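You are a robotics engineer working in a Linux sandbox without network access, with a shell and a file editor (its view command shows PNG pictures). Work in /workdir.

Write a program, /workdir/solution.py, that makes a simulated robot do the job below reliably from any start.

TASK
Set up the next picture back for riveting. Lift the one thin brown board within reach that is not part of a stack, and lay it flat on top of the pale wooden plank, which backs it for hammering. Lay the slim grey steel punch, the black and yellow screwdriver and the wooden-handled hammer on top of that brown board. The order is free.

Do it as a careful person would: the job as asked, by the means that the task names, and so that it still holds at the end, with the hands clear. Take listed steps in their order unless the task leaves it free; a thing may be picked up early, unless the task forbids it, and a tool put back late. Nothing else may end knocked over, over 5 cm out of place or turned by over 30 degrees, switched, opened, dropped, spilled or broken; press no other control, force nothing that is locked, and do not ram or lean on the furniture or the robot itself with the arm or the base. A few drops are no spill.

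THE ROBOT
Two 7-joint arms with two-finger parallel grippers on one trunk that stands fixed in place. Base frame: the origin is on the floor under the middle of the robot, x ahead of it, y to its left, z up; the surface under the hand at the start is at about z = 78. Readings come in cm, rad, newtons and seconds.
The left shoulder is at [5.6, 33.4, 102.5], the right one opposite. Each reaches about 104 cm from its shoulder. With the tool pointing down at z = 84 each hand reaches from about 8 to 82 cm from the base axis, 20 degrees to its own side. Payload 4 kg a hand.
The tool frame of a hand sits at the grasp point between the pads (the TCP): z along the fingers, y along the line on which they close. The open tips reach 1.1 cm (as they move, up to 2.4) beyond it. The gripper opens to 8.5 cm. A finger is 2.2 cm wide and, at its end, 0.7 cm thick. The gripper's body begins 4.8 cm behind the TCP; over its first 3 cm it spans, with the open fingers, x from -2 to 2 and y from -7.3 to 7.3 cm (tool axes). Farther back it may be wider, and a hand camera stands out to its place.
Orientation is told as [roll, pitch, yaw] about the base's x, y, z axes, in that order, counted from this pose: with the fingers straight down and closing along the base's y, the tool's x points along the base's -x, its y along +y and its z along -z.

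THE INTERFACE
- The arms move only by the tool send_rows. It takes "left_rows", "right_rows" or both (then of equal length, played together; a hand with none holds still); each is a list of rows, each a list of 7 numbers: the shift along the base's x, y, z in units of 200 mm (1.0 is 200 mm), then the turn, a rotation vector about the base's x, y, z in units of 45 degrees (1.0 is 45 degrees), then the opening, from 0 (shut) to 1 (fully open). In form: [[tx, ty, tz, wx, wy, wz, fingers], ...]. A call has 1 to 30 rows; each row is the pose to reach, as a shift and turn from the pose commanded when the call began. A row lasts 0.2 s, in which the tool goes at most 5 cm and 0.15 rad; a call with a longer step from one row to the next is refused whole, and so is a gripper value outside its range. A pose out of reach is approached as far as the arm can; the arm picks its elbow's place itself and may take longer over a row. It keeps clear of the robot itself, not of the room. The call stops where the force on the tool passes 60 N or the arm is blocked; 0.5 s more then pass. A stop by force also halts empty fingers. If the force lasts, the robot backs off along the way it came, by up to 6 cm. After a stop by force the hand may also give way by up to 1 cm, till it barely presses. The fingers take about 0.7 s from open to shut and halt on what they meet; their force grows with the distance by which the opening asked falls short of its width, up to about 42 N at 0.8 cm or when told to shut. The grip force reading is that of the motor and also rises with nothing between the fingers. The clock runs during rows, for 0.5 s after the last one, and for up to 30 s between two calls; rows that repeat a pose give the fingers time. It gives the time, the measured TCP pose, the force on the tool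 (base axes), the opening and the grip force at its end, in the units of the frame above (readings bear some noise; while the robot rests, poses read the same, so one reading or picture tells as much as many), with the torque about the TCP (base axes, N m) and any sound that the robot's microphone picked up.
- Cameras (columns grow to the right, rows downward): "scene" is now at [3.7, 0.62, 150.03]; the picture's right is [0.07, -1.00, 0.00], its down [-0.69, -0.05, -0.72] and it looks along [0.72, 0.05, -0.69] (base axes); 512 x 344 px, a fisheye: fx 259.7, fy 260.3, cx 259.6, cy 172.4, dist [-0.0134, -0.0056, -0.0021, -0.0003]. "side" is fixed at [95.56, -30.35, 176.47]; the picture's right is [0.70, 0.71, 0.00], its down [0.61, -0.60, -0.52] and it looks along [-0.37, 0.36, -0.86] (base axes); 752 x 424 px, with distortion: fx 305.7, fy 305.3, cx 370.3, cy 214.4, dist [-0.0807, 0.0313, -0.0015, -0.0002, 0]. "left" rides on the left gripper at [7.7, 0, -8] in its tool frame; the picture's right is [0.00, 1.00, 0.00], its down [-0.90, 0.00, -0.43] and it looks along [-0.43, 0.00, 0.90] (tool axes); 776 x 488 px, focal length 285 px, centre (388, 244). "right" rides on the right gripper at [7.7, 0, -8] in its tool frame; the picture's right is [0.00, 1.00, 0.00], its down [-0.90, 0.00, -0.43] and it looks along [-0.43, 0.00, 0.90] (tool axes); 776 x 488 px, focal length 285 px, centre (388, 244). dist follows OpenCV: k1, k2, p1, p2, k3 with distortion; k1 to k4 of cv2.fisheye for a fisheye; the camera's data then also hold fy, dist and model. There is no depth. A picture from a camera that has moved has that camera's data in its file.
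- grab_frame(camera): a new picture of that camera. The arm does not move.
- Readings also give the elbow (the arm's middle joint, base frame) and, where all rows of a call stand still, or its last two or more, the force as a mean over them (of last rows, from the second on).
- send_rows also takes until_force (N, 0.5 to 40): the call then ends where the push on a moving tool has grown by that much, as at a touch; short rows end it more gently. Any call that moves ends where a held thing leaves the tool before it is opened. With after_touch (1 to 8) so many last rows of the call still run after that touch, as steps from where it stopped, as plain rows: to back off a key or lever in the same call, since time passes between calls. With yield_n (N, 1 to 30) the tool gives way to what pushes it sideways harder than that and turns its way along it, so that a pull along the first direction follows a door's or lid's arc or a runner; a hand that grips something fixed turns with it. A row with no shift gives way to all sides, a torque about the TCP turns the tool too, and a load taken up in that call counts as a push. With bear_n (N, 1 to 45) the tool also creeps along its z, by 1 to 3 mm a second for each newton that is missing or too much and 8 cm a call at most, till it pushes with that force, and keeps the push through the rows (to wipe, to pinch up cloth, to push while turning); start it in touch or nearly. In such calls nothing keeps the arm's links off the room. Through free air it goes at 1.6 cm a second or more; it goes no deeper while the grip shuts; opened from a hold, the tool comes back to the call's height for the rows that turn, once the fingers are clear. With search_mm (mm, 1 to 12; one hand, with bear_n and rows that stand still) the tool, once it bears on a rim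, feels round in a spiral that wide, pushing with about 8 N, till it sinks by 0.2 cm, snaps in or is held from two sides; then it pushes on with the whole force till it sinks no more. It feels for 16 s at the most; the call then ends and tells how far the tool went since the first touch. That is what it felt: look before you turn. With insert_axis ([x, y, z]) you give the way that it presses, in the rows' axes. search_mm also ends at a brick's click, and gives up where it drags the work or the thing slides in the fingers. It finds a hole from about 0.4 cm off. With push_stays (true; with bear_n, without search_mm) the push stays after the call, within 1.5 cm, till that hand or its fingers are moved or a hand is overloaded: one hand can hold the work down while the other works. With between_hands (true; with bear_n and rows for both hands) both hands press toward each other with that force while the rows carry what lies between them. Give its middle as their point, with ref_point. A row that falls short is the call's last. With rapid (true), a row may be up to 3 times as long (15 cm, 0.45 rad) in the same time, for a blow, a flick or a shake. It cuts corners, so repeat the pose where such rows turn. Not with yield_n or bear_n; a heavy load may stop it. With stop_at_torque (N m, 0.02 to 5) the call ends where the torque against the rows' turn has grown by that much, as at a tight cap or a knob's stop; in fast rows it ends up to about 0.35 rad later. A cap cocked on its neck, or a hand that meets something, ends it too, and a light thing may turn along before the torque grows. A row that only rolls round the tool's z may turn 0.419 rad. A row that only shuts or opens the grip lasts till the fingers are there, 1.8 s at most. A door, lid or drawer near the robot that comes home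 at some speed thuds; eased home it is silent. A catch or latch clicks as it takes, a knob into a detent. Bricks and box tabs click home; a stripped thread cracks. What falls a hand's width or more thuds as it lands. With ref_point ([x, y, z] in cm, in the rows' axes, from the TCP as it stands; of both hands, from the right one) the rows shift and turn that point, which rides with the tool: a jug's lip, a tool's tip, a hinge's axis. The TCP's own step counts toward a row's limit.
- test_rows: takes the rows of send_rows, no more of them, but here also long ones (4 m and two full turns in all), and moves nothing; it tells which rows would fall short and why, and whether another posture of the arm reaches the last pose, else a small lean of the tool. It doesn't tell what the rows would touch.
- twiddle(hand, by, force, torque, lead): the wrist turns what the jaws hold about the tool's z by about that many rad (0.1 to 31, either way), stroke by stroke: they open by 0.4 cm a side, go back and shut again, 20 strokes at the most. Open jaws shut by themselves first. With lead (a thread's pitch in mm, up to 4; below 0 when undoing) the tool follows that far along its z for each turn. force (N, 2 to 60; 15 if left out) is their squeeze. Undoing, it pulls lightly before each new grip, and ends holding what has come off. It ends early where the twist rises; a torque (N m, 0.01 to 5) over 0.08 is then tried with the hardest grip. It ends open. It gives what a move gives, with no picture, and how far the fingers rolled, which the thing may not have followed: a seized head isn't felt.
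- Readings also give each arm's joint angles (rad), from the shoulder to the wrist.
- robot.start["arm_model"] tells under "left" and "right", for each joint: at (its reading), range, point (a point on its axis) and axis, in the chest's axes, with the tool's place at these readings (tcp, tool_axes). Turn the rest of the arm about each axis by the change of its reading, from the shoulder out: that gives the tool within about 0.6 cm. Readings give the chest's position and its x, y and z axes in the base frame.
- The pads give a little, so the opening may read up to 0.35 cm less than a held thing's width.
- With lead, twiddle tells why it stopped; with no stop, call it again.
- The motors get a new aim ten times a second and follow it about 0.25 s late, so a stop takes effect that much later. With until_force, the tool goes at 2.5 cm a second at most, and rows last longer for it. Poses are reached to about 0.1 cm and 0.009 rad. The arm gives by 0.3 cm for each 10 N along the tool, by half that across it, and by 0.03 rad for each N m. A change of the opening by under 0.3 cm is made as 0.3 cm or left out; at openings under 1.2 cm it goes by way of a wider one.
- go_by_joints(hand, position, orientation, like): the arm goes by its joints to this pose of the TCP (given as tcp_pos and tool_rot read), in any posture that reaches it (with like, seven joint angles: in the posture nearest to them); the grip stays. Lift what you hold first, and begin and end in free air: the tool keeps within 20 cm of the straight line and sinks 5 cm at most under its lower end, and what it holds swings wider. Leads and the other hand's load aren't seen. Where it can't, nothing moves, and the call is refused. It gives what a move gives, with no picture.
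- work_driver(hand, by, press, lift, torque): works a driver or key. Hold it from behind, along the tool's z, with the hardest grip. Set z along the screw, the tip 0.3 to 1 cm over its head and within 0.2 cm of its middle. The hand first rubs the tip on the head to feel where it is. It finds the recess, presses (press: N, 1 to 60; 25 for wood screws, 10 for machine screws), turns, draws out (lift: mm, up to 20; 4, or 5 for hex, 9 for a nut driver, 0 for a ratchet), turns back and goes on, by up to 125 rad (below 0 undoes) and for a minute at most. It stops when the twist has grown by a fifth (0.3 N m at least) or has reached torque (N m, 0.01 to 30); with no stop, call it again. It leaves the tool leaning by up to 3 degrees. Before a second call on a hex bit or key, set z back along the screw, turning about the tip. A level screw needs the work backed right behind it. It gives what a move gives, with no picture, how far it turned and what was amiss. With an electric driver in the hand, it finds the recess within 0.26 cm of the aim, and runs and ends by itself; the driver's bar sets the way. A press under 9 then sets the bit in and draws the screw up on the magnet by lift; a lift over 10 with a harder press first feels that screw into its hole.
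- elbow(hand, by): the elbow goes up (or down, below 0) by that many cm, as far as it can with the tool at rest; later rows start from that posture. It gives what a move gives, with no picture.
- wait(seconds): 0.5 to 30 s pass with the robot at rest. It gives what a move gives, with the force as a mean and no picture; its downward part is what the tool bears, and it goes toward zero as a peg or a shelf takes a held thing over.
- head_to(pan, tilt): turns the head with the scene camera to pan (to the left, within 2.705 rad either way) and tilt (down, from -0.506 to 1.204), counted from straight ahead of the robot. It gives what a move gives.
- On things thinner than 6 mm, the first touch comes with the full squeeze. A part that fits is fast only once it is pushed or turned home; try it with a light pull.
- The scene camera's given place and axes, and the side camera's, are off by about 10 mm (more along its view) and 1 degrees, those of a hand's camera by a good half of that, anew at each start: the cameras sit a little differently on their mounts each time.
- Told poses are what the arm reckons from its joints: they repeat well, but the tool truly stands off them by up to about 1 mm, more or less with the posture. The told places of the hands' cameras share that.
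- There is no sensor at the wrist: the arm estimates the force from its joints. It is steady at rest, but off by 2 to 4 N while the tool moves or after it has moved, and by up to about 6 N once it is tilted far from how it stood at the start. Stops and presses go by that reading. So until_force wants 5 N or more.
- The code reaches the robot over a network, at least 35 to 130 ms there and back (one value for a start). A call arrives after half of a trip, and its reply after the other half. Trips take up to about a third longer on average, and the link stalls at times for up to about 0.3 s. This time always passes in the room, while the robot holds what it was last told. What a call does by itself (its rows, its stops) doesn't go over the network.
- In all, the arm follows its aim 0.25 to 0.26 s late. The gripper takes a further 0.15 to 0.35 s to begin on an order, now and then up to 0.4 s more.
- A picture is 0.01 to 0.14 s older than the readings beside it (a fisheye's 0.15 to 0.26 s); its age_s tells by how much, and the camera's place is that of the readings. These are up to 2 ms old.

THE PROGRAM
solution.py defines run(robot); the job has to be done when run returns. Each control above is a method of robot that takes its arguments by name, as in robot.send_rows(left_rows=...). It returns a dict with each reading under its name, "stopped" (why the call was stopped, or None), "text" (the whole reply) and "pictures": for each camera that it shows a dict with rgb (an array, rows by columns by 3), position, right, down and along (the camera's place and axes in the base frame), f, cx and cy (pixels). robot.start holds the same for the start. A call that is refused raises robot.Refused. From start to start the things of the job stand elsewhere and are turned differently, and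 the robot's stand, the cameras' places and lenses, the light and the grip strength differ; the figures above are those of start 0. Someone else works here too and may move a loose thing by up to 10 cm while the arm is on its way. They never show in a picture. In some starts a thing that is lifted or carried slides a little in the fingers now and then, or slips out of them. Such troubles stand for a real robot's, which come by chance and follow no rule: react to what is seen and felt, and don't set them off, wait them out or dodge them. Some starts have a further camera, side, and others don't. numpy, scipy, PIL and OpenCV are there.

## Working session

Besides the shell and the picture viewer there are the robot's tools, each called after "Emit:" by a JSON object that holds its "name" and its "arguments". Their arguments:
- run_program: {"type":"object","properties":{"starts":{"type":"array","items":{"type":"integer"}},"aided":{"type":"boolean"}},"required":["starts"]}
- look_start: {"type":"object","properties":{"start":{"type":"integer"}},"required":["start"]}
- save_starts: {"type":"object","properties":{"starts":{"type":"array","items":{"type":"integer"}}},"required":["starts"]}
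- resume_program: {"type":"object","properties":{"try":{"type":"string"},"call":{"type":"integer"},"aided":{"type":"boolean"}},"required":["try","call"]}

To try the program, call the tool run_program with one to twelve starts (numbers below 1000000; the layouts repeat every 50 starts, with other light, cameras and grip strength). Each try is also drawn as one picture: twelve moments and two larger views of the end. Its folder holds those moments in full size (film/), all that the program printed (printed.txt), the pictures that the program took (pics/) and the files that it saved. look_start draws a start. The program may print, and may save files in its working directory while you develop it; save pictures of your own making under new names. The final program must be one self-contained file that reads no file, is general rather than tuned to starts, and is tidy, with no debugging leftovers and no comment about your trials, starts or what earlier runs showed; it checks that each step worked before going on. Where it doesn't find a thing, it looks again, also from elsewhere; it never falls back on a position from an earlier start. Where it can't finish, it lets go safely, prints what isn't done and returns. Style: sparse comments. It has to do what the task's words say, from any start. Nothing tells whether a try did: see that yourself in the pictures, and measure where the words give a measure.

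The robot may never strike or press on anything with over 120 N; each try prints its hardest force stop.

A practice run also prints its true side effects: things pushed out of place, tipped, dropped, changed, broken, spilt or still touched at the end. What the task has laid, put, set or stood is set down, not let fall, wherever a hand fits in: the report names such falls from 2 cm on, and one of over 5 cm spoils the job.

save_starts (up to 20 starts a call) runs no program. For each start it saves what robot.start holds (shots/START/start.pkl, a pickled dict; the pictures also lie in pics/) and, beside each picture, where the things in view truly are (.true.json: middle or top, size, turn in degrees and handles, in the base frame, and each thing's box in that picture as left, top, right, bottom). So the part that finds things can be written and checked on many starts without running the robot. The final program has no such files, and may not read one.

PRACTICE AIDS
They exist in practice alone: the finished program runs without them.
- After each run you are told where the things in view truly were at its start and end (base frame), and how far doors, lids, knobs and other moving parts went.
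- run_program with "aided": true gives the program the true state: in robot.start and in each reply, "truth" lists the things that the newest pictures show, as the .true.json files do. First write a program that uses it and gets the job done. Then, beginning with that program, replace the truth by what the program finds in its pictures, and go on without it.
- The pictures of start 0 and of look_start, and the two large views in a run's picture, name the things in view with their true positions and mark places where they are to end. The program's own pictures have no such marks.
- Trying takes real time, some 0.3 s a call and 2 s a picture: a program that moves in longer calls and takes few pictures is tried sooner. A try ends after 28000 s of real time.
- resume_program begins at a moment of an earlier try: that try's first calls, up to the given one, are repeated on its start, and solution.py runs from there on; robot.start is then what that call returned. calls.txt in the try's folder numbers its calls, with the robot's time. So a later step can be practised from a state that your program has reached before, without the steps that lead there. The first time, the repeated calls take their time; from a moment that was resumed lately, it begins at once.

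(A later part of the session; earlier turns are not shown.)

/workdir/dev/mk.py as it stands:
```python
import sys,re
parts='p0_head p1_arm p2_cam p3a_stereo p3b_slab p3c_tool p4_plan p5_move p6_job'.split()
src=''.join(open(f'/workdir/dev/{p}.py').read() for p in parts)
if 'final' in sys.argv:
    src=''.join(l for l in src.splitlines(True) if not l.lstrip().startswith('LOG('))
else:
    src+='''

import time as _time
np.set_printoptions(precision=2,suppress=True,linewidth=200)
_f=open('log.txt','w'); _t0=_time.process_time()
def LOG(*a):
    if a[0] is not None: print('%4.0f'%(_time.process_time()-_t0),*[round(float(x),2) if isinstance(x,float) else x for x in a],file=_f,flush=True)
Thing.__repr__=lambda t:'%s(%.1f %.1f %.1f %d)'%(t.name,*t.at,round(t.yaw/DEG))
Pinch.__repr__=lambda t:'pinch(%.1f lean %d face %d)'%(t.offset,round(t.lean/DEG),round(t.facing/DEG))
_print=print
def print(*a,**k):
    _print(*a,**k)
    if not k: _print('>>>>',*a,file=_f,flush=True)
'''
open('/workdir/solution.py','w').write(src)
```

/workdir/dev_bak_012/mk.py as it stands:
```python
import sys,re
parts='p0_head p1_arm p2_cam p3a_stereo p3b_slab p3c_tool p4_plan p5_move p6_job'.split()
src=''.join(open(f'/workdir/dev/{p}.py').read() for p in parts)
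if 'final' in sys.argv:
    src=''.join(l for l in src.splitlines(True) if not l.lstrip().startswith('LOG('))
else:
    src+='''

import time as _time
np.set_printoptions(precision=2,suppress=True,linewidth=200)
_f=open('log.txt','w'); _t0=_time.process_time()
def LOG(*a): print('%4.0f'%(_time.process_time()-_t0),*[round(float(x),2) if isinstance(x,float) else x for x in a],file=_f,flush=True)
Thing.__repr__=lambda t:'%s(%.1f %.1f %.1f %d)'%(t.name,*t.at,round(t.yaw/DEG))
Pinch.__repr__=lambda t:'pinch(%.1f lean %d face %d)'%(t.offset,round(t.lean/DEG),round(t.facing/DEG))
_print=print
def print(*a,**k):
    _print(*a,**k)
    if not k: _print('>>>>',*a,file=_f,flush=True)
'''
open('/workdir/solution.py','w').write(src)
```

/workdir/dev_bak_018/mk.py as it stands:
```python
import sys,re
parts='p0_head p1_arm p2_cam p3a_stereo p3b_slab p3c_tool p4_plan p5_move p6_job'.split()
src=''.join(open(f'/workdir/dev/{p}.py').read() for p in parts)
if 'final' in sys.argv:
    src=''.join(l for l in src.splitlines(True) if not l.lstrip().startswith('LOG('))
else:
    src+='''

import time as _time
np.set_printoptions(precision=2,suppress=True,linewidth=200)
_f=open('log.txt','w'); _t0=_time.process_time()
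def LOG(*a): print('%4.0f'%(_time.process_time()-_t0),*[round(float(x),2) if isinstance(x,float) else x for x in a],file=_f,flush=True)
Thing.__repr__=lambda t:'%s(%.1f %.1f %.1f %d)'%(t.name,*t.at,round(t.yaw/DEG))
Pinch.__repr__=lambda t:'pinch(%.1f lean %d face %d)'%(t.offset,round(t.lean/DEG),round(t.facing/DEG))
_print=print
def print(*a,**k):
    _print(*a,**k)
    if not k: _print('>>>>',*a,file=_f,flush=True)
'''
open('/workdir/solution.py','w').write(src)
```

```bash
cd /workdir/dev && python mk.py final && python lint.py && wc -l ../solution.py && sed -n 1,420p ../solution.py
```

```text
1513 lines; long: []
unused attrs set()
blank-line faults []
1513 ../solution.py
"""Lay the loose brown board on the plank, then the punch, screwdriver and hammer on the board.

Lengths are in cm and angles in rad, in the robot's base frame.
"""
import functools
import itertools
from dataclasses import dataclass, replace

import cv2
import numpy as np
from scipy import ndimage
from scipy.optimize import least_squares
from scipy.spatial import cKDTree
from scipy.spatial.transform import Rotation

UP = np.array([0.0, 0.0, 1.0])
DOWN = np.diag([-1.0, 1.0, -1.0])
DEG = np.pi / 180
BENCH = 78.0
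FULL_OPEN = 8.54
PINCH_OPENING = 3.4
LAY_OPENING = 3.8
LENS = np.array([7.7, 0.0, -8.0])
SIGHT = np.array([-0.22, 0.0, 0.975])
BASELINE = 7.0
SURVEYED = 56.0     # how far to either side the bench is mapped well
SURE = 0.6          # the score from which a sighting of a tool is believed
NOTHING = np.zeros((0, 4))


class Trouble(Exception):
    """A step did not work."""


def need(done, what):
    if not done:
        raise Trouble(what)


# ---------------------------------------------------------------- geometry

def unit(v):
    return np.asarray(v, float) / np.linalg.norm(v)


def wrap(angle, period=2 * np.pi):
    return (angle + period / 2) % period - period / 2


def heading(angle):
    return np.array([np.cos(angle), np.sin(angle), 0.0])


def bearing(v):
    return np.arctan2(v[1], v[0])


def turn(rotvec):
    return cv2.Rodrigues(np.asarray(rotvec, float))[0]


def turn_of(matrix):
    return Rotation.from_matrix(matrix).as_rotvec()


def aim(azimuth, lean=0.0):
    """Tool axes with level jaws: the camera stands out, and the fingers lean, toward the azimuth."""
    out = heading(azimuth)
    z = out * np.sin(lean) - UP * np.cos(lean)
    x = out * np.cos(lean) + UP * np.sin(lean)
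    return np.column_stack([x, np.cross(z, x), z])


def sideways(azimuth, dip=0.0):
    """Tool axes with one jaw above the other, the fingers dipping toward the azimuth."""
    z = heading(azimuth) * np.cos(dip) - UP * np.sin(dip)
    x = unit(np.cross(z, UP))
    return np.column_stack([x, np.cross(z, x), z])


def straight(p0, r0, p1, r1, step=3.5, swing=0.12):
    w = turn_of(r1 @ r0.T)
    n = int(max(1, np.ceil(np.linalg.norm(p1 - p0) / step), np.ceil(np.linalg.norm(w) / swing)))
    return [(p0 + (p1 - p0) * i / n, turn(w * i / n) @ r0) for i in range(1, n + 1)]


def carried(balls, p, rot):
    """Balls (x, y, z, radius) of a local frame, placed at a pose."""
    return np.column_stack([p + balls[:, :3] @ rot.T, balls[:, 3]])


def chain(a, b, step=0.7):
    """Balls from ball a to ball b."""
    return np.linspace(a, b, int(np.linalg.norm(np.subtract(a, b)[:3]) / step) + 2)


# ---------------------------------------------------------------- the things

SLABS = {"board": (45.0, 22.2, 0.3), "plank": (30.0, 20.0, 1.2)}


@dataclass(frozen=True)
class Tool:
    """A tool lying along its own x axis, heavy end first."""
    balls: np.ndarray
    grips: tuple        # where along it the fingers may close, best first
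    thickness: float
    axis_height: float
    lane: float         # its place across the board


TOOLS = {
    "hammer": Tool(
        np.vstack([chain((-10.5, -3.2, 1.2, 1.2), (-10.5, 3.2, 1.2, 1.2)),
                   chain((-9.0, 0, 1.2, 0.95), (10.4, 0, 1.0, 1.3))]),
        grips=(-6.5, -5.0, -3.5), thickness=2.0, axis_height=1.15, lane=4.8),
    "screwdriver": Tool(
        np.vstack([chain((-8.6, 0, 0.85, 0.85), (-3.4, 0, 0.85, 0.85)),
                   chain((-2.2, 0, 0.8, 0.25), (9.2, 0, 0.7, 0.25))]),
        grips=(-5.0, -6.2, -7.4), thickness=1.7, axis_height=0.85, lane=-6.0),
    "punch": Tool(
        chain((-4.1, 0, 0.45, 0.45), (4.2, 0, 0.45, 0.4)),
        grips=(-0.8,), thickness=0.9, axis_height=0.45, lane=-1.8),
}


@dataclass(frozen=True)
class Thing:
    """A thing lying level; `at` is the middle of its outline, at the height of its underside."""
    name: str
    at: np.ndarray
    yaw: float

    @property
    def axes(self):
        return turn(UP * self.yaw)

    @property
    def top(self):
        return self.at[2] + SLABS[self.name][2]

    def balls(self):
        if self.name in TOOLS:
            return carried(TOOLS[self.name].balls, self.at, self.axes)
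        length, width, thickness = SLABS[self.name]
        u, v = np.meshgrid(np.linspace(-1, 1, 31) * length / 2, np.linspace(-1, 1, 15) * width / 2)
        half = np.full(u.size, thickness / 2)
        return carried(np.column_stack([u.ravel(), v.ravel(), half, half]), self.at, self.axes)

    def apart(self, other):
        """How far the ends of one have to move to lie where the other's do."""
        swing = abs(wrap(self.yaw - other.yaw, 2 * np.pi if self.name in ("hammer", "screwdriver") else np.pi))
        reach = np.linalg.norm(self.balls()[:, :2] - self.at[:2], axis=1).max()
        return np.linalg.norm(self.at - other.at) + reach * swing

    def inset(self, points):
        """How far inside a slab's outline the points lie, seen from above."""
        local = (np.asarray(points)[..., :3] - self.at) @ self.axes
        return np.min(np.array(SLABS[self.name][:2]) / 2 - np.abs(local[..., :2]), axis=-1)


# ---------------------------------------------------------------- the arm

def tip_depth(width):
    """How far the finger tips reach beyond the TCP at this opening."""
    return np.sqrt(5.75 ** 2 - (3.7 - (FULL_OPEN - width) / 2) ** 2) - 3.3


@functools.lru_cache(None)
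def hand_spheres(width):
    """The hand and wrist as spheres (x, y, z, radius) in the tool frame."""
    tip, half = tip_depth(width), width / 2
    knuckle = np.array([np.interp(width, [0, 4, FULL_OPEN], [5.5, 6.05, 6.2]),
                        np.interp(width, [0, 4, FULL_OPEN], [-6.35, -7.3, -8.7])])
    joint = np.array([half + 2.55, tip - 5.1])
    balls = []
    for side in (-1, 1):
        for x in (-0.75, 0.75):
            balls += [(x, side * (half + 0.35), tip - d, 0.35) for d in (0.3, 1.2, 2.2, 3.3)]
            balls.append((x * 1.7, side * (half + 0.8), tip - 4.5, 0.7))
            for s in (0, 0.5, 1):
                y, z = joint + s * (knuckle - joint)
                balls.append((x, side * y, z, 0.7))
        balls.append((0, side * 2.4, -8.0, 2.3))
        balls.append((5.3, side * 2.6, -15.5, 2.4))
    balls += [(8.1, 0, -9.9, 2.0), (-4.0, 0, -10.1, 2.4), (0, 0, -31.0, 5.6)]
    balls += [(0, 0, z, 4.0) for z in (-13.0, -17.0, -21.0, -25.0)]
    return np.array(balls)


class Arm:
    def __init__(self, robot, hand):
        self.robot, self.hand = robot, hand
        model = robot.start["arm_model"][hand]
        chest = np.array(robot.start["chest axes"]).T
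        origin = np.array(robot.start["chest position"])
        self.q0 = np.array(model["at"])
        self.low, self.high = np.array(model["range"]).T
        self.points = np.array(model["point"]) @ chest.T + origin
        self.axes = np.array([unit(a) for a in np.array(model["axis"]) @ chest.T])
        self.tcp0 = chest @ np.array(model["tcp"]) + origin
        self.tool0 = chest @ np.array(model["tool_axes"]).T
        tcp, self.upright, joints, axes = self.forward(np.zeros(7))
        self.shoulder = np.array([joints[0, 0], joints[0, 1], joints[1, 2]])
        self.upper, self.fore, self.wrist = np.diff([joints[1, 2], joints[3, 2], joints[5, 2], tcp[2]])
        self.signs = np.sign(axes[:, 1] + axes[:, 2])
        self.width = robot.start[hand + "_grip_width"]
        self.note(robot.start)

    def forward(self, q):
        rot, shift, points, axes = np.eye(3), np.zeros(3), [], []
        for point, axis, angle in zip(self.points, self.axes, q - self.q0):
            points.append(rot @ point + shift)
            axes.append(rot @ axis)
            step = turn(axis * angle)
            shift = shift + rot @ (point - step @ point)
            rot = rot @ step
        return rot @ self.tcp0 + shift, rot @ self.tool0, np.array(points), np.array(axes)

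    def posture(self, p, rot, like=None, slack=1.0):
        """Elbow-up joint angles for a pose, or None if it is not well within the joints' ranges."""
        to_wrist = p - self.wrist * rot[:, 2] - self.shoulder
        span = np.linalg.norm(to_wrist)
        if not 27.5 <= span <= self.upper + self.fore - slack:
            return None
        bend = np.arccos((span ** 2 - self.upper ** 2 - self.fore ** 2) / (2 * self.upper * self.fore))
        swing = bearing(to_wrist)
        drop = np.arccos(to_wrist[2] / span) - np.arcsin(self.fore * np.sin(bend) / span)
        m = turn([0, -drop - bend, 0]) @ turn([0, 0, -swing]) @ rot @ self.upright.T
        roll = np.arctan2(m[1, 2], m[0, 2])
        total = np.arctan2(m[1, 0] - m[0, 1], m[0, 0] + m[1, 1])
        flex = np.arccos(np.clip(m[2, 2], -1, 1))
        options = [wrap(self.signs * [swing, drop, 0, bend, a, b, total - a])
                   for a, b in ((roll, flex), (roll + np.pi, -flex))]
        margin = np.array([0.2, 0.2, 0.2, 0, 0.3, 0.1, 0.2])
        options = [q for q in options if np.all((q > self.low + margin) & (q < self.high - margin))]
        like = np.array([0, 0, 0, 0, 0, 1.0, 0]) if like is None else like
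        return min(options, key=lambda q: np.sum((q - like)[4:] ** 2 * [2, 2, 1]), default=None)

    def balls(self):
        """The whole arm as it stands."""
        joints = self.forward(self.q)[2]
        links = np.pad([self.shoulder - UP * 14, self.shoulder, joints[3], joints[5], self.p - self.rot[:, 2] * 4],
                       ((0, 0), (0, 1)), constant_values=6.0)
        return np.vstack([chain(a, b, 3.0) for a, b in zip(links, links[1:])])

    def note(self, reply, goal=None):
        """Keep a reply's readings, and tell whether the hand arrived at the goal."""
        read = lambda name: np.array(reply[f"{self.hand}_{name}"])
        self.q, self.gap, self.stopped = read("joint angles"), float(read("grip_width")), reply.get("stopped")
        self.at = read("tcp_pos"), Rotation.from_euler("xyz", read("tool_rot")).as_matrix() @ DOWN
        self.p, self.rot = self.at
        if goal is None or self.stopped:
            return False
        if np.linalg.norm(goal[0] - self.p) > 0.7 or np.linalg.norm(turn_of(goal[1] @ self.rot.T)) > 0.07:
            return False
        self.p, self.rot = goal
        return True

    def play(self, poses, width=None, **options):
        if width is not None:
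            self.width = width
        opening = float(np.clip(self.width / FULL_OPEN, 0, 1))
        for first in range(0, len(poses), 30):
            part = poses[first:first + 30]
            rows = [[*((p - self.p) / 20).tolist(), *(turn_of(r @ self.rot.T) / (45 * DEG)).tolist(), opening]
                    for p, r in part]
            if not self.note(self.robot.send_rows(**{self.hand + "_rows": rows}, **options), part[-1]):
                return False
        return True

    def line(self, p, rot=None, step=3.5, swing=0.12, **options):
        rot = self.rot if rot is None else rot
        return self.play(straight(self.p, self.rot, np.asarray(p, float), rot, step, swing), **options)

    def grip(self, width):
        self.play([(self.p, self.rot)] * 3, width)

    def sweep(self, q, p, rot, lift=0.0):
        """Poses along an even turn of the joints from here to q, arched by `lift` and bent to end at the pose."""
        shares = np.linspace(0, 1, int(max(np.abs(q - self.q).max(), 3 * lift) / 0.02) + 3)
        arch = np.array([0, -self.signs[1] * lift, 0, 0, 0, 0, 0])
        raw = [self.forward(self.q + (q - self.q) * k + arch * np.sin(np.pi * k) ** 0.7)[:2] for k in shares]
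        (p0, r0), (p1, r1) = raw[0], raw[-1]
        w0, w1 = turn_of(self.rot @ r0.T), turn_of(rot @ r1.T)
        fine = [(a + (self.p - p0) * (1 - k) + (p - p1) * k, turn(w0 * (1 - k) + w1 * k) @ r)
                for k, (a, r) in zip(shares, raw)]
        poses, last = [], fine[0]
        for before, (a, r) in zip(fine, fine[1:]):
            if np.linalg.norm(a - last[0]) > 4.0 or np.linalg.norm(turn_of(r @ last[1].T)) > 0.13:
                poses.append(before)
                last = before
        return poses + [(p, rot)]

    def settle(self, q, p, rot):
        """Take the planned posture, if the arm has picked another."""
        if np.abs(self.q - q)[:4].max() < 0.25 and np.linalg.norm(self.p - p) < 0.1:
            return True
        angles = Rotation.from_matrix(rot @ DOWN).as_euler("xyz")
        try:
            reply = self.robot.go_by_joints(hand=self.hand, position=p.tolist(), orientation=angles.tolist(),
                                            like=q.tolist())
        except self.robot.Refused:
            return np.linalg.norm(self.p - p) < 0.1
        self.note(reply)
        return self.line(p, rot)


# ---------------------------------------------------------------- cameras

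class Grid:
    """A top-down raster of the bench: rows run along x, columns along y."""

    def __init__(self, x0, x1, y0, y1, cell):
        self.x0, self.y0, self.cell = x0, y0, cell
        self.shape = int((x1 - x0) / cell), int((y1 - y0) / cell)

    @classmethod
    def around(cls, p, radius, cell):
        return cls(p[0] - radius, p[0] + radius, p[1] - radius, p[1] + radius, cell)

    def place(self, row, col, z):
        row, col = np.broadcast_arrays(row, col)
        return np.stack([self.x0 + row * self.cell, self.y0 + col * self.cell, np.full(row.shape, z)], -1)

    def points(self, z):
        return self.place(*np.indices(self.shape), z)

    def index(self, p):
        p = np.asarray(p)
        return (np.clip(np.rint((p[..., 0] - self.x0) / self.cell).astype(int), 0, self.shape[0] - 1),
                np.clip(np.rint((p[..., 1] - self.y0) / self.cell).astype(int), 0, self.shape[1] - 1))


class View:
    """A picture with its camera's pose. `mount` corrects the told pose: a shift and a turn in camera axes."""

    def __init__(self, picture, mount=np.zeros(6), arm=None):
        self.rgb = np.ascontiguousarray(picture["rgb"])
        self.told = (np.array(picture["position"], float),
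                     np.column_stack([picture[k] for k in ("right", "down", "along")]))
        self.focal = np.array([picture["f"], picture.get("fy", picture["f"])])
        self.centre = np.array([picture["cx"], picture["cy"]]) - 0.5
        self.fisheye = np.array(picture["dist"]) if picture.get("model") == "fisheye" else None
        self.hand = None if arm is None else (*arm.at, arm.gap)
        self.set_mount(mount)
        self.mask_hand()

    def set_mount(self, mount):
        self.eye = self.told[0] + self.told[1] @ mount[:3]
        self.axes = self.told[1] @ turn(mount[3:])

    def mask_hand(self):
        self.clear = np.zeros(self.rgb.shape[:2], np.uint8)
        self.clear[3:-3, 3:-3] = 1
        if self.hand is not None:
            p, rot, gap = self.hand
            balls = hand_spheres(round(gap, 1))
            palm = np.array([(0, y, -6.5, 1.7) for y in (-2.5, 2.5)])
            parts = [palm]
            for side in (-1, 1):
                own = balls[(balls[:, 1] * side > 0) & (balls[:, 3] < 1)]
                parts += [own[own[:, 3] < 0.5], own[own[:, 3] > 0.5], own[np.abs(own[:, 2] + 2) < 1.5]]
            box = np.array(list(itertools.product((-1, 1), repeat=3)))
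            for part in parts:
                corners = (part[:, None, :3] + box * (part[:, None, 3:] + 0.3)).reshape(-1, 3)
                pixels = np.clip(self.project(p + corners @ rot.T), -2000, 2000)
                cv2.fillConvexPoly(self.clear, cv2.convexHull(pixels.astype(np.int32)), 0)

    def hide_columns(self, tops):
        """Mask what stands between the camera and the bench."""
        tops = tops[(tops - self.eye) @ self.axes[:, 2] > 4]
        widths = 1.5 * self.focal[0] / ((tops - self.eye) @ self.axes[:, 2])
        feet = tops * [1, 1, 0] + UP * (BENCH + 2)
        ends = [np.clip(self.project(p), -3000, 3000).astype(int).tolist() for p in (tops, feet)]
        for top, foot, width in zip(*ends, widths):
            cv2.line(self.clear, top, foot, 0, int(width) + 1)

    def hide_slab(self, slab):
        points = slab.at + outline(slab.name)[0] @ slab.axes.T
        pixels = self.project(points[(points - self.eye) @ self.axes[:, 2] > 3])
        if len(pixels):
            cv2.fillConvexPoly(self.clear, cv2.convexHull(np.clip(pixels, -3000, 3000).astype(np.int32)), 0)

    def project(self, points):
        c = (points - self.eye) @ self.axes
        if self.fisheye is None:
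            return c[..., :2] / np.maximum(c[..., 2:], 1e-3) * self.focal + self.centre
        radius = np.maximum(np.linalg.norm(c[..., :2], axis=-1, keepdims=True), 1e-9)
        angle = np.arctan2(radius, c[..., 2:])
        return c[..., :2] / radius * angle * np.polyval([*self.fisheye[::-1], 1], angle ** 2) * self.focal + self.centre

    def rays(self, pixels):
        xy = (np.asarray(pixels, float) - self.centre) / self.focal
        if self.fisheye is not None:
            radius = np.maximum(np.linalg.norm(xy, axis=-1, keepdims=True), 1e-9)
            angle = radius
            for _ in range(5):
                angle = radius / np.polyval([*self.fisheye[::-1], 1], angle ** 2)
            xy = xy / radius * np.tan(angle)
        return np.concatenate([xy, np.ones_like(xy[..., :1])], -1) @ self.axes.T

    def onto(self, pixels, z):
        rays = self.rays(pixels)
        return self.eye + rays * ((z - self.eye[2]) / rays[..., 2])[..., None]

    def sample(self, points, image=None):
        """The picture at a 2-D array of points, and whether each is in sight."""
        pixels = np.clip(self.project(points), -9, 2000).astype(np.float32)
        values = cv2.remap(self.rgb if image is None else image, pixels, None, cv2.INTER_LINEAR,
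                           borderMode=cv2.BORDER_REPLICATE)
        return values, cv2.remap(self.clear, pixels, None, cv2.INTER_NEAREST) > 0

    def sharpness(self, points):
        """Pixels per cm of a level surface, in its most foreshortened direction."""
        away = points - self.eye
        distance = np.linalg.norm(away, axis=-1)
        return self.focal[0] * np.abs(away[..., 2]) / distance / np.maximum(away @ self.axes[:, 2], 0.3 * distance)
```

```bash
cd /workdir && sed -n 420,900p solution.py
```

```text
def log_grey(rgb):
    return np.log(cv2.cvtColor(rgb, cv2.COLOR_RGB2GRAY).astype(np.float32) + 8)


def match_bench(a, b, z, grid, reach):
    """Pixel pairs of bench details that two views both show."""
    (ia, oka), (ib, okb) = (v.sample(grid.points(z)) for v in (a, b))
    ga, gb = (cv2.GaussianBlur(log_grey(i), (0, 0), 0.8) for i in (ia, ib))
    half, span = 11, int(reach / grid.cell)
    usable = oka & okb & (np.minimum(a.sharpness(grid.points(z)), b.sharpness(grid.points(z))) > 2.8)
    usable = cv2.erode(usable.astype(np.uint8), np.ones((2 * half + 5,) * 2), borderValue=0)
    rim = half + span + 1
    usable[:rim] = usable[-rim:] = usable[:, :rim] = usable[:, -rim:] = 0
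    corners = cv2.goodFeaturesToTrack(ga, 120, 0.01, 14, mask=usable, blockSize=9)
    pairs = []
    for col, row in ([] if corners is None else corners[:, 0].astype(int)):
        patch = ga[row - half:row + half + 1, col - half:col + half + 1]
        fit = cv2.matchTemplate(gb[row - rim:row + rim + 1, col - rim:col + rim + 1], patch, cv2.TM_CCOEFF_NORMED)
        i, j = np.unravel_index(fit.argmax(), fit.shape)
        if fit[i, j] < 0.8 or not (0 < i < len(fit) - 1 and 0 < j < len(fit) - 1):
            continue
        top = fit[i - 1:i + 2, j - 1:j + 2]
        slope = np.array([top[2, 1] - top[0, 1], top[1, 2] - top[1, 0]]) / 2
        mixed = (top[2, 2] + top[0, 0] - top[0, 2] - top[2, 0]) / 4
        bend = np.array([[top[2, 1] + top[0, 1] - 2 * top[1, 1], mixed],
                         [mixed, top[1, 2] + top[1, 0] - 2 * top[1, 1]]])
        if np.linalg.eigvalsh(bend).max() < -0.012:
            shift = np.array([i, j]) - span - 1 - np.clip(np.linalg.solve(bend, slope), -1, 1)
            pairs.append([a.project(grid.place(row, col, z)), b.project(grid.place(row + shift[0], col + shift[1], z))])
    return np.array(pairs).reshape(-1, 2, 2)


def calibrate(views):
    """The hand camera's mounting error that makes the views agree on the bench."""
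    grid, mount = Grid(22, 112, -56, 64, 0.15), np.zeros(6)
    spread = np.array([0.6, 0.6, 0.6, 0.012, 0.012, 0.012])
    for reach, tolerances in ((3.6, (1.0, 0.4, 0.15)), (0.6, (0.1, 0.05))):
        matches = [(a, b, match_bench(a, b, BENCH, grid, reach)) for a, b in itertools.combinations(views, 2)]

        def misfit(mount, tolerance):
            for view in views:
                view.set_mount(mount)
            gaps = np.concatenate([np.linalg.norm(a.onto(m[:, 0], BENCH) - b.onto(m[:, 1], BENCH), axis=1)
                                   for a, b, m in matches])
            return np.r_[np.sqrt(np.log1p((gaps / tolerance) ** 2)), mount / spread]

        for tolerance in tolerances:
            mount = least_squares(misfit, mount, x_scale=spread, args=(tolerance,), max_nfev=40).x
        misfit(mount, 1.0)
    return mount


def stereo(a, b, cell=0.15, radius=42.0):
    """From two views a short level step apart: raised points, the bench behind each, and marks that lie flat."""
    step = b.eye - a.eye
    middle = a.onto(a.centre - [0, 60], BENCH) + step / 2
    ticks = np.arange(-radius, radius, cell)
    bench = np.stack(np.meshgrid(ticks, ticks), -1) @ turn(UP * bearing(step))[:, :2].T + np.r_[middle[:2], BENCH]
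    (ia, oka), (ib, okb) = a.sample(bench), b.sample(bench)
    ga, gb = (cv2.GaussianBlur(log_grey(i), (0, 0), 0.7) for i in (ia, ib))
    gb += np.median((ga - gb)[oka & okb])
    matcher = cv2.StereoSGBM_create(-6, 48, 5, 200, 2400, 1, 31, 12, 60, 1, cv2.StereoSGBM_MODE_HH4)
    shift = matcher.compute(*(np.uint8(np.clip((g - 2.2) * 75, 0, 255)) for g in (ga, gb))).astype(np.float32) / 16
    row, col = np.indices(ga.shape, np.float32)
    visible = oka & okb & (cv2.remap(okb.astype(np.uint8), col - shift, row, cv2.INTER_NEAREST) > 0)
    visible = ndimage.binary_erosion(visible, iterations=4) & (a.sharpness(bench) > 3.2)
    contrast = lambda grey, dx=1, dy=0: cv2.blur(cv2.Sobel(grey, -1, dx, dy) ** 2, (7, 7))
    as_flat, as_raised = contrast(ga - gb), contrast(ga - cv2.remap(gb, col - shift, row, cv2.INTER_LINEAR))
    # An edge tells its height only where it crosses the step.
    crossing = contrast(ga) / (contrast(ga, 0, 1) + 0.01)
    raised = visible & (crossing > 0.12) & (shift > 0) & (as_flat > 4 * as_raised + 0.02)
    flat = visible & (crossing > 0.7) & (contrast(ga) > 8 * as_flat + 0.05)
    share = shift[raised] * cell / (shift[raised] * cell + np.linalg.norm(step))
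    return bench[raised] + (a.eye - bench[raised]) * share[:, None], bench[raised], bench[flat]


class Mapper:
    """Finds what stands up from the bench; a mark that any pair of views saw lying flat is never taken for that."""
    grid = Grid(0, 130, -90, 110, 0.25)

    def __init__(self):
        self.flat = np.zeros(self.grid.shape, bool)

    def tops(self, pairs):
        found = [stereo(*pair) for pair in pairs]
        for _, _, marks in found:
            self.flat[self.grid.index(marks)] = True
        return np.vstack([summits(points[~self.flat[self.grid.index(behind)] | (points[:, 2] > BENCH + 3)])
                          for points, behind, _ in found])


def summits(points):
    """The top (x, y, z) of each square cm that enough raised points fall in."""
    points = points[(points[:, 2] > BENCH + 0.6) & (points[:, 2] < BENCH + 22)]
    cells, owner, counts = np.unique(np.rint(points[:, :2]), axis=0, return_inverse=True, return_counts=True)
    by_cell = points[np.lexsort((-points[:, 2], owner.ravel())), 2]
    full = counts >= 16
    tops = np.column_stack([cells[full], by_cell[(np.cumsum(counts) - counts)[full] + 10]])
    company = cKDTree(tops).query_ball_point(tops, 2.3, return_length=True)
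    return tops[company >= 4]


# ---------------------------------------------------------------- finding the board and the plank

def warmth(rgb):
    red, blue = rgb[..., 0].astype(np.float32), rgb[..., 2].astype(np.float32)
    return (red - blue) / (red + blue + 30)


def guess_slabs(name, views, heights):
    """Rough places of evenly warm-coloured rectangles of this slab's size, best first."""
    grid, thickness = Grid(10, 110, -50, 80, 1.0), SLABS[name][2]
    neutral = np.percentile(np.concatenate([warmth(v.rgb)[v.clear > 0][::50] for v in views]), 30)
    masks = []
    for view in views:
        grey = log_grey(view.rgb)
        rough = cv2.blur(np.abs(cv2.GaussianBlur(grey, (0, 0), 1.3) - cv2.GaussianBlur(grey, (0, 0), 3)), (7, 7))
        plain = rough < (0.009 if name == "board" else 0.03)
        masks.append(np.float32((warmth(cv2.blur(view.rgb, (5, 5))) > neutral + 0.1) & plain) * 2 - 1)
    offsets, guesses = Grid(-30, 31, -30, 31, 1.0).points(0.0), []
    for z in heights:
        points = grid.points(z + thickness)
        votes = [(value, ok * view.sharpness(points) ** 3) for view, mask in zip(views, masks)
                 for value, ok in [view.sample(points, mask)]]
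        vote = np.float32(sum(v * w for v, w in votes) / (sum(w for _, w in votes) + 10))
        for yaw in np.arange(0, 180, 5) * DEG:
            inset = Thing(name, np.zeros(3), yaw).inset(offsets)
            inside, ring = inset > 0, (inset < 0) & (inset > -3)
            score = cv2.filter2D(vote, -1, np.float32(inside / inside.sum() - ring / ring.sum()),
                                 borderType=cv2.BORDER_CONSTANT)
            row, col = np.unravel_index(score.argmax(), score.shape)
            guesses.append((score[row, col], Thing(name, grid.place(row, col, z), yaw)))
    return sorted(guesses, key=lambda g: -g[0])


def outline(name):
    """Points along a slab's top edge in its own frame, and their outward normals."""
    length, width, thickness = SLABS[name]
    points, normals = [], []
    for normal, reach, span in ((0, length, width), (np.pi, length, width), (np.pi / 2, width, length),
                                (-np.pi / 2, width, length)):
        for s in np.arange(1.5 - span / 2, span / 2 - 1, 1.2):
            points.append(heading(normal) * reach / 2 + heading(normal + np.pi / 2) * s + UP * thickness)
            normals.append(heading(normal))
    return np.array(points), np.array(normals)


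def edge_marks(view, name, at, axes, reach):
    """Where a picture shows a slab's edges near the supposed ones: (index, point, pixel, image normal)."""
    points, normals = outline(name)
    world, outward = at + points @ axes.T, normals @ axes.T
    pixels = view.project(world)
    run = view.project(world + np.cross(axes[:, 2], outward) * 0.2) - pixels
    across = run[:, ::-1] * [1, -1] / np.maximum(np.linalg.norm(run, axis=1, keepdims=True), 1e-9)
    scale = np.sum((view.project(world + outward * 0.2) - pixels) * across, axis=1) / 0.2
    across *= np.sign(scale)[:, None]
    steps = np.linspace(-1, 1, 61) * np.clip(np.abs(scale) * reach + 2, 3, 30)[:, None]
    probe = np.clip(pixels[:, None] + across[:, None] * steps[..., None], -9, 2000).astype(np.float32)
    red = cv2.GaussianBlur(np.float32(view.rgb @ [1.0, 0.0, -0.8]), (0, 0), 1.2)
    inner, outer = (cv2.remap(red, probe + np.float32(across[:, None] * k), None, cv2.INTER_LINEAR) for k in (-1, 1))
    fall = ndimage.gaussian_filter1d(inner - outer, 1.5, axis=1)
    best = fall.argmax(axis=1)
    index = np.arange(len(points))
    found = (cv2.remap(view.clear, probe, None, cv2.INTER_NEAREST).all(axis=1) & (fall[index, best] > 5)
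             & (best > 1) & (best < 59) & (np.abs(scale) > 0.8))
    return index[found], points[found], probe[index, best][found], across[found]


def edge_errors(view, marks, at, axes):
    _, points, pixels, across = marks
    return np.sum((view.project(at + points @ axes.T) - pixels) * across, axis=1)


def softened(errors):
    return np.sign(errors) * np.sqrt(np.log1p(errors ** 2))


def fit_slab(slab, views, free_height=False, reaches=(2.5, 1.2, 0.5)):
    """Fit a slab to its edges. Returns it, the share of its outline that was confirmed, and its tilt."""
    spread = np.array([3, 3, 2, 0.05, 0.05, 0.1]) * (1 if free_height else np.array([1, 1, 1e-3, 1e-3, 1e-3, 1]))
    pose = lambda x: (slab.at + x[:3], turn([x[3], x[4], 0]) @ turn(UP * (slab.yaw + x[5])))
    x = np.zeros(6)
    for reach in reaches:
        marks = [edge_marks(view, slab.name, *pose(x), reach) for view in views]
        errors = lambda x: np.concatenate([edge_errors(v, m, *pose(x)) for v, m in zip(views, marks)])
        x = least_squares(lambda x: np.r_[softened(errors(x) / (1.5 * reach)), x / spread], x, x_scale=spread,
                          max_nfev=25).x
    confirmed = np.unique(np.concatenate([m[0] for m in marks])[np.abs(errors(x)) < 1.3])
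    support = len(confirmed) / len(outline(slab.name)[0])
    return Thing(slab.name, slab.at + x[:3], slab.yaw + x[5]), support, np.hypot(*x[3:5])


def find_slab(name, views, heights, least=1.25):
    """The slab as the views show it, with its yaw toward the robot's left, or None."""
    score, guess = guess_slabs(name, views, heights)[0]
    slab, support, _ = fit_slab(guess, views, free_height=len(heights) > 1)
    return replace(slab, yaw=slab.yaw % np.pi) if score > least and support > 0.5 else None


def align(view, slabs):
    """The mounting error of a view's camera that brings the known slabs onto their edges."""
    mount, spread = np.zeros(6), np.array([1, 1, 1.5, 0.02, 0.02, 0.02])
    for reach in (3.5, 1.5, 0.6):
        marks = [edge_marks(view, slab.name, slab.at, slab.axes, reach) for slab in slabs]

        def misfit(mount):
            view.set_mount(mount)
            errors = np.concatenate([edge_errors(view, m, slab.at, slab.axes) for slab, m in zip(slabs, marks)])
            return np.r_[softened(errors / reach), mount / spread]

        mount = least_squares(misfit, mount, x_scale=spread, max_nfev=25).x
        view.set_mount(mount)
    return mount


# ---------------------------------------------------------------- finding the tools

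WARM, DARK, ODD, YELLOW, STREAK, GROOVE, RIBS, RUNGS, SEEN = range(9)

# Each cue says that a feature is stronger in the first box than in the second, on either side of the tool.
# A box is (from, to) along the tool and (from, to) across it.
CUES = {
    "hammer": [
        (WARM, (-9.2, -7.0, -0.8, 0.8), (-9.2, -7.0, 1.5, 2.5)),
        (WARM, (-9.2, -7.0, 0.0, 0.7), (-11.3, -9.6, 0.0, 0.7)),
        (WARM, (-9.2, -7.0, 5.0, 6.5), (-9.2, -7.0, 1.5, 2.5)),
        (WARM, (1.0, 6.0, 0.6, 1.2), (-13.5, -12.1, 0.6, 1.2)),
        (WARM, (1.0, 6.0, 0.6, 1.2), (1.0, 6.0, 1.5, 2.5)),
        (WARM, (1.0, 11.4, 0.6, 1.2), (1.0, 11.4, 1.5, 2.5)),
        (WARM, (9.5, 11.5, 0.6, 1.2), (-11.3, -9.6, 0.6, 1.2)),
        (DARK, (-11.3, -9.6, 1.2, 3.4), (-8.0, -6.0, 1.2, 3.4)),
        (DARK, (-11.3, -9.6, 2.4, 3.4), (-13.5, -12.1, 2.4, 3.4)),
        (DARK, (-11.3, -9.6, 3.2, 4.4), (9.5, 11.5, 3.2, 4.4)),
        (DARK, (-4.0, 1.0, 0.9, 1.7), (-4.0, 1.0, 2.4, 3.4)),
        (ODD, (-4.0, 1.0, 0.6, 1.2), (12.0, 13.5, 0.6, 1.2)),
        (ODD, (9.5, 11.5, 0.9, 1.7), (-13.5, -12.1, 0.9, 1.7)),
        (RIBS, (-9.2, -7.0, 0.6, 1.2), (-11.3, -9.6, 0.6, 1.2)),
        (RUNGS, (-13.5, -12.1, 0.0, 0.7), (-8.0, -6.0, 0.0, 0.7)),
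        (RUNGS, (-9.0, -4.0, 1.5, 2.5), (-9.0, -4.0, -0.4, 0.4))],
    "screwdriver": [
        (WARM, (-6.7, -4.7, -0.45, 0.45), (-4.2, -3.1, -0.45, 0.45)),
        (WARM, (-2.9, -2.1, -0.8, 0.8), (-4.2, -3.1, -0.8, 0.8)),
        (DARK, (-8.7, -4.7, 0.6, 1.2), (-2.9, -2.1, 0.6, 1.2)),
        (ODD, (-8.7, -6.7, 0.4, 0.85), (-2.9, -2.1, 0.4, 0.85)),
        (ODD, (-6.7, -4.7, 0.4, 0.85), (4.0, 9.0, 0.4, 0.85)),
        (ODD, (-2.9, -2.1, 0.0, 0.4), (-11.4, -9.9, 0.0, 0.4)),
        (ODD, (1.0, 5.0, -0.45, 0.45), (1.0, 5.0, 1.2, 2.6)),
        (YELLOW, (-8.7, -4.7, -0.8, 0.8), (-4.2, -3.1, -0.8, 0.8)),
        (YELLOW, (-2.9, -2.1, -0.2, 0.2), (-1.8, 1.0, -0.2, 0.2)),
        (STREAK, (-8.7, -6.7, -0.8, 0.8), (-11.4, -9.9, -0.8, 0.8)),
        (GROOVE, (-6.7, -4.7, 0.6, 1.2), (-6.7, -4.7, 1.4, 2.2)),
        (RIBS, (-8.7, -4.7, -0.45, 0.45), (-8.7, -4.7, 1.2, 2.6)),
        (RIBS, (7.5, 9.3, -0.2, 0.2), (7.5, 9.3, 1.2, 2.6)),
        (RUNGS, (-9.3, -7.8, 0.2, 0.55), (-8.7, -6.7, 0.2, 0.55)),
        (RUNGS, (-2.9, -2.1, -0.8, 0.8), (-8.7, -4.7, -0.8, 0.8)),
        (RUNGS, (-2.9, -2.1, 0.2, 0.55), (-8.7, -6.7, 0.2, 0.55))],
    "punch": [
        (DARK, (-2.2, 0.0, 0.55, 1.1), (-5.3, -4.5, 0.55, 1.1)),
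        (DARK, (1.0, 3.0, -0.7, 0.7), (1.0, 3.0, 0.9, 1.5)),
        (DARK, (1.0, 3.0, 0.4, 0.8), (4.9, 6.0, 0.4, 0.8)),
        (ODD, (-2.2, 0.0, 0.4, 0.8), (2.2, 4.4, 0.4, 0.8)),
        (STREAK, (-4.4, -2.2, -0.25, 0.25), (-4.4, -2.2, 0.55, 1.1)),
        (STREAK, (-4.4, 4.4, -0.25, 0.25), (-5.3, -4.5, -0.25, 0.25)),
        (GROOVE, (-4.4, -3.4, -0.7, 0.7), (4.9, 6.0, -0.7, 0.7)),
        (GROOVE, (1.0, 3.0, 0.25, 0.55), (3.2, 5.2, 0.25, 0.55)),
        (GROOVE, (3.2, 4.4, -0.25, 0.25), (3.2, 4.4, 1.0, 2.5)),
        (RIBS, (-4.4, -3.4, -0.7, 0.7), (3.2, 5.2, -0.7, 0.7)),
        (RIBS, (-2.2, 0.0, 0.0, 0.3), (-2.2, 0.0, 1.0, 2.5)),
        (RIBS, (3.2, 4.4, 0.0, 0.3), (-6.0, -4.9, 0.0, 0.3)),
        (RIBS, (3.2, 4.4, 0.0, 0.3), (4.9, 6.0, 0.0, 0.3)),
        (RIBS, (3.2, 4.4, 0.25, 0.55), (-6.0, -4.9, 0.25, 0.55)),
        (RUNGS, (-2.2, 2.2, -0.25, 0.25), (-2.2, 2.2, 0.55, 1.1)),
        (RUNGS, (0.0, 2.2, 0.0, 0.3), (-2.2, 0.0, 0.0, 0.3))],
}


def features(view, grid, z):
    """Maps of how each spot stands out from its surroundings, and of its yellowness, shade and visibility."""
    rgb, seen = view.sample(grid.points(z))
    ground = cv2.medianBlur(rgb, int(4.5 / grid.cell) * 2 + 1)
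    warm, dark = (warmth(rgb) - warmth(ground)) / 0.22, (log_grey(ground) - log_grey(rgb)) / 0.6
    yellow = np.maximum(warmth(rgb) - 0.22, 0) / 0.15
    return [np.tanh(warm) / 2, np.tanh(dark), np.tanh(np.hypot(warm, dark)) / 1.5, np.tanh(yellow), log_grey(rgb),
            np.float32(seen)]


def lines(grey, cell, long):
    """Maps of the bright lines, dark lines and edges that run down a picture, and of the edges across it."""
    smooth, width = cv2.blur(grey, (1, int(0.6 / long) * 2 + 1)), np.ones((1, int(0.49 / cell) * 2 + 1))
    thin = [cv2.morphologyEx(smooth, kind, width) / 0.45 for kind in (cv2.MORPH_TOPHAT, cv2.MORPH_BLACKHAT)]
    edges = [np.abs(cv2.Sobel(smooth, -1, 1, 0, ksize=1)) / (4 * cell), np.abs(cv2.Sobel(grey, -1, 0, 1)) / (6 * long)]
    return [np.minimum(m, 0.6) for m in thin + edges]


def box_means(marks, grid, around, radius, yaw):
    """For a raster of places of a tool at this yaw: a function that averages a feature over a box, and the places."""
    cell, long = grid.cell, 2.5 * grid.cell
    nu, nv, mu, mv = (int(n) for n in (radius / long, radius / cell, 16.5 / long, 7.0 / cell))
    steps = turn(UP * yaw)[:2, :2] * [long, cell]
    origin = around[:2] - steps @ [nu + mu, nv + mv]
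    warp = np.column_stack([steps, origin - [grid.x0, grid.y0]])[::-1][:, [1, 0, 2]] / cell
    *shades, grey, seen = (cv2.warpAffine(m, warp, (2 * (nv + mv) + 1, 2 * (nu + mu) + 1),
                                          flags=cv2.WARP_INVERSE_MAP | cv2.INTER_LINEAR) for m in marks)
    sums = [cv2.integral(layer * seen, sdepth=cv2.CV_32F) for layer in (*shades, *lines(grey, cell, long), 1)]

    def mean(feature, box, side):
        u0, u1 = (int(round(mu + 0.5 + u / long)) for u in box[:2])
        v0, v1 = sorted(int(round(mv + 0.5 + side * v / cell)) for v in box[2:])
        rows = [s[u1:u1 + 2 * nu + 1] - s[u0:u0 + 2 * nu + 1] for s in (sums[feature], sums[SEEN])]
        total, seen = (r[:, v1:v1 + 2 * nv + 1] - r[:, v0:v0 + 2 * nv + 1] for r in rows)
        return total / np.where(seen > 0.5 * (u1 - u0) * (v1 - v0), seen, np.float32(np.nan))

    return mean, around[:2] + np.moveaxis(np.mgrid[-nu:nu + 1, -nv:nv + 1], 0, -1) @ steps.T


def match_tool(name, view, around, radius, yaws, cell):
    """The best places for a tool within `radius` of a point, for each yaw, as (score, thing)."""
    grid = Grid.around(around, radius + 16.0, cell)
    marks = features(view, grid, around[2] + TOOLS[name].axis_height * 1.2)
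    matches = []
    for yaw in yaws:
        mean, places = box_means(marks, grid, around, radius, yaw)
        leads = np.array([mean(feature, inside, side) - mean(feature, outside, side)
                          for feature, inside, outside in CUES[name] for side in (-1, 1)])
        votes = np.nan_to_num(leads / (0.1 + np.abs(leads)), nan=0.2)
        score = np.minimum(votes, 2 * votes).mean(axis=0)
        for _ in range(3 if radius > 10 else 1):
            i, j = np.unravel_index(score.argmax(), score.shape)
            matches.append((score[i, j], Thing(name, np.r_[places[i, j], around[2]], yaw)))
            score[max(0, i - 12):i + 12, max(0, j - 4):j + 5] = -1
    return sorted(matches, key=lambda m: -m[0])


def sight_of(thing, view):
    """How sharply a view shows a thing, counting hidden parts as nothing."""
    points = thing.balls()[None, :, :3]
    return np.mean(view.sample(points)[1]) ** 4 * view.sharpness(thing.at)


def refine_tool(thing, views, radius=0.8):
    """The score and place of a tool near a guess, from the views that show it best."""
    views = sorted(views, key=lambda view: -sight_of(thing, view))[:3]
    yaws = thing.yaw + np.arange(-6, 6.1, 1.5) * DEG
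    fits = [match_tool(thing.name, view, thing.at, radius, yaws, 0.08 if thing.name == "punch" else 0.12)[0]
            for view in views if sight_of(thing, view) >= 0.6 * sight_of(thing, views[0])]
    fits.sort(key=lambda m: -m[0])
    return np.mean([score for score, _ in fits[:2]]), fits[0][1]


def disagreement(thing, a, b, heights):
    """How unlike two views show a thing's place, if what is there stands at each of these heights."""
    balls = thing.balls()[TOOLS[thing.name].balls[:, 3] > 0.3]
    strip = balls[:, None, :3] + np.linspace(-1.3, 1.3, 21)[:, None] * thing.axes[:, 1] * balls[:, None, 3:]
    strip = cv2.resize(strip, None, fx=1, fy=5)
    ribbed = lambda view, points: cv2.Sobel(log_grey(view.sample(points)[0]), -1, 1, 0)
    own, pixels = ribbed(a, strip), a.project(strip)
    return np.array([np.abs(own - ribbed(b, a.onto(pixels, thing.at[2] + h))).mean() for h in heights])


def relief(thing, pairs):
    """A bonus if something stands up there about as high as the tool would, else a penalty."""
    across = np.abs([np.sin(bearing(b.eye - a.eye) - thing.yaw) for a, b in pairs])
    worth = np.array([min(sight_of(thing, view) for view in pair) for pair in pairs]) * (0.3 + across)
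    used = np.flatnonzero(worth >= 0.5 * worth.max())
    heights, expected = np.arange(-1.0, 2.6, 0.1), TOOLS[thing.name].axis_height
    height = heights[np.argmin(sum(disagreement(thing, *pairs[i], heights) for i in used))]
    miss = max(0.7 * expected - height, height - 2 * expected - 0.3)
    trust = np.clip(across[used].max() / 0.2 - 1, 0, 1)
    return (0.08 - 0.3 * np.clip(miss / 0.3, 0, 1)) * trust


def find_tools(name, pairs, z, possible, around=None):
    """Likely places of a tool, as (score, thing), in the middles of the pairs of views or around a point."""
    yaws, cell = np.arange(0, 360, 6) * DEG, 0.15 if name == "punch" else 0.2
    views = list(pairs[0]) if len(pairs) == 1 else [pair[i % 2] for i, pair in enumerate(pairs)]
    spacing, slack = (2.5, 0.8) if around is None else (1.0, 0.45)
    matches = []
    for view in views:
        middle, radius = (view.onto(view.centre - [0, 50], z), 27) if around is None else (np.r_[around[:2], z], 14)
        matches += match_tool(name, view, middle, radius, yaws, cell)
    distinct = []
    for _, thing in sorted(matches, key=lambda m: -m[0]):
        if all(thing.apart(other) > spacing for other in distinct) and possible(thing):
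            distinct.append(thing)
            if len(distinct) == 14:
                break
    refined = [refine_tool(thing, views, slack) for thing in distinct]
    return [(score + relief(thing, pairs), thing) for score, thing in refined if possible(thing)]


# ---------------------------------------------------------------- planning

ROBOT_BODY = np.array([(x, y, 88.0, 2.0) for x in np.arange(-4.0, 17, 2) for y in np.arange(-44.0, 45, 2)]
                      + [(0, 0, z, 9.0) for z in np.arange(92.0, 150, 4)])


class Room:
    """What a hand has to keep clear of: the bench and slabs as floors, all else as balls."""

    def __init__(self, floors, balls, bench=BENCH):
        self.bench, self.floors = bench, floors
        self.balls = np.vstack([ROBOT_BODY, *balls])
        self.tree = cKDTree(self.balls[:, :3])

    def gap(self, balls):
        distance, nearest = self.tree.query(balls[:, :3], distance_upper_bound=20)
        return np.min(np.minimum(distance, 20) - balls[:, 3] - self.balls[nearest % len(self.balls), 3])

    def headroom(self, balls):
        floor = np.full(len(balls), self.bench)
        for slab in self.floors:
            floor = np.where(slab.inset(balls) > -balls[:, 3] - 0.3, np.maximum(floor, slab.top), floor)
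        return np.min(balls[:, 2] - balls[:, 3] - floor)

    def clearance(self, balls):
        return min(self.gap(balls), self.headroom(balls))


def along(poses, balls):
    return np.vstack([carried(balls, p, rot) for p, rot in poses])


def strain(arm, poses, like=None):
    """How awkward it is for the arm to pass through these poses; infinite if it cannot."""
    worst = 0.0
    for i, (p, rot) in enumerate(poses):
        q = arm.posture(p, rot, like, slack=0.35)
        if q is None or (i and np.abs(q - like).max() > 1.2):
            return np.inf
        like = q
        worst = max(worst, np.sum(np.maximum(0, [0.6 - q[3], q[3] - 2.25, 0.35 - abs(q[5]), abs(q[5]) - 1.75,
                                                 abs(q[4]) - 2.3, abs(q[6]) - 2.5])))
    return worst


def crowding(gap, needed, wanted):
    return np.inf if gap < needed else max(0.0, wanted - gap) / (wanted - needed)


@dataclass(frozen=True)
class Pinch:
    """A grip on a tool: where along it, how the hand leans, and whether the hand faces its heavy end."""
    name: str
    offset: float
    lean: float
    facing: float

    def pose(self, thing, skew=0.0):
        """The hand's pose with the fingers' lowest corner on what the tool lies on."""
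        tool = TOOLS[self.name]
        rot = aim(thing.yaw + self.facing + skew, self.lean)
        tip = tip_depth(tool.thickness)
        x, z = np.meshgrid(np.linspace(-1.1, 1.1, 12), np.linspace(tip - 3.7, tip, 24))
        pad = np.column_stack([x.ravel(), np.zeros(x.size), z.ravel()]) @ rot.T
        drop = pad[:, 2].min()
        middle = pad[np.abs(pad[:, 2] - drop - tool.axis_height + 0.1) < 0.2].mean(axis=0)
        return thing.at + heading(thing.yaw) * self.offset - [middle[0], middle[1], drop], rot


def column(p, rot, heights=(0.15, 1.2, 2.5, 5.0, 8.0, 12.0)):
    return [(p + UP * h, rot) for h in heights]


def rank_grips(arm, room, thing):
    """Ways to pick a tool up, best first, as (cost, pinch, skew, opening)."""
    tool, options = TOOLS[thing.name], []
    itself = Room([], [thing.balls()])
    body = hand_spheres(2.0)[hand_spheres(2.0)[:, 3] > 0.5]
    for offset, facing, lean in itertools.product(tool.grips, (0, np.pi), (0, 12, -12, 24, -24, 35, 45, 52, 58, 62)):
        pinch = Pinch(thing.name, offset, lean * DEG, facing)
        for skew in (0,) if thing.name == "punch" else (0, 12, -12, 24, -24, 34, -34, 42, -42, 50, -50, 56, -56):
            if abs(skew) > 24 and thing.name == "hammer":
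                continue
            poses = column(*pinch.pose(thing, skew * DEG))
            cost = 2 * strain(arm, poses[::5]) + (lean / 45) ** 2 + (skew / 20) ** 2 + 0.3 * tool.grips.index(offset)
            if cost == np.inf or room.headroom(carried(body, *poses[0])) < 0.4:
                continue
            widths = {}
            for width in (tool.thickness + 1.6, tool.thickness + 2.6, tool.thickness + 3.8, 7.0, FULL_OPEN):
                hand = along(poses, hand_spheres(width))
```

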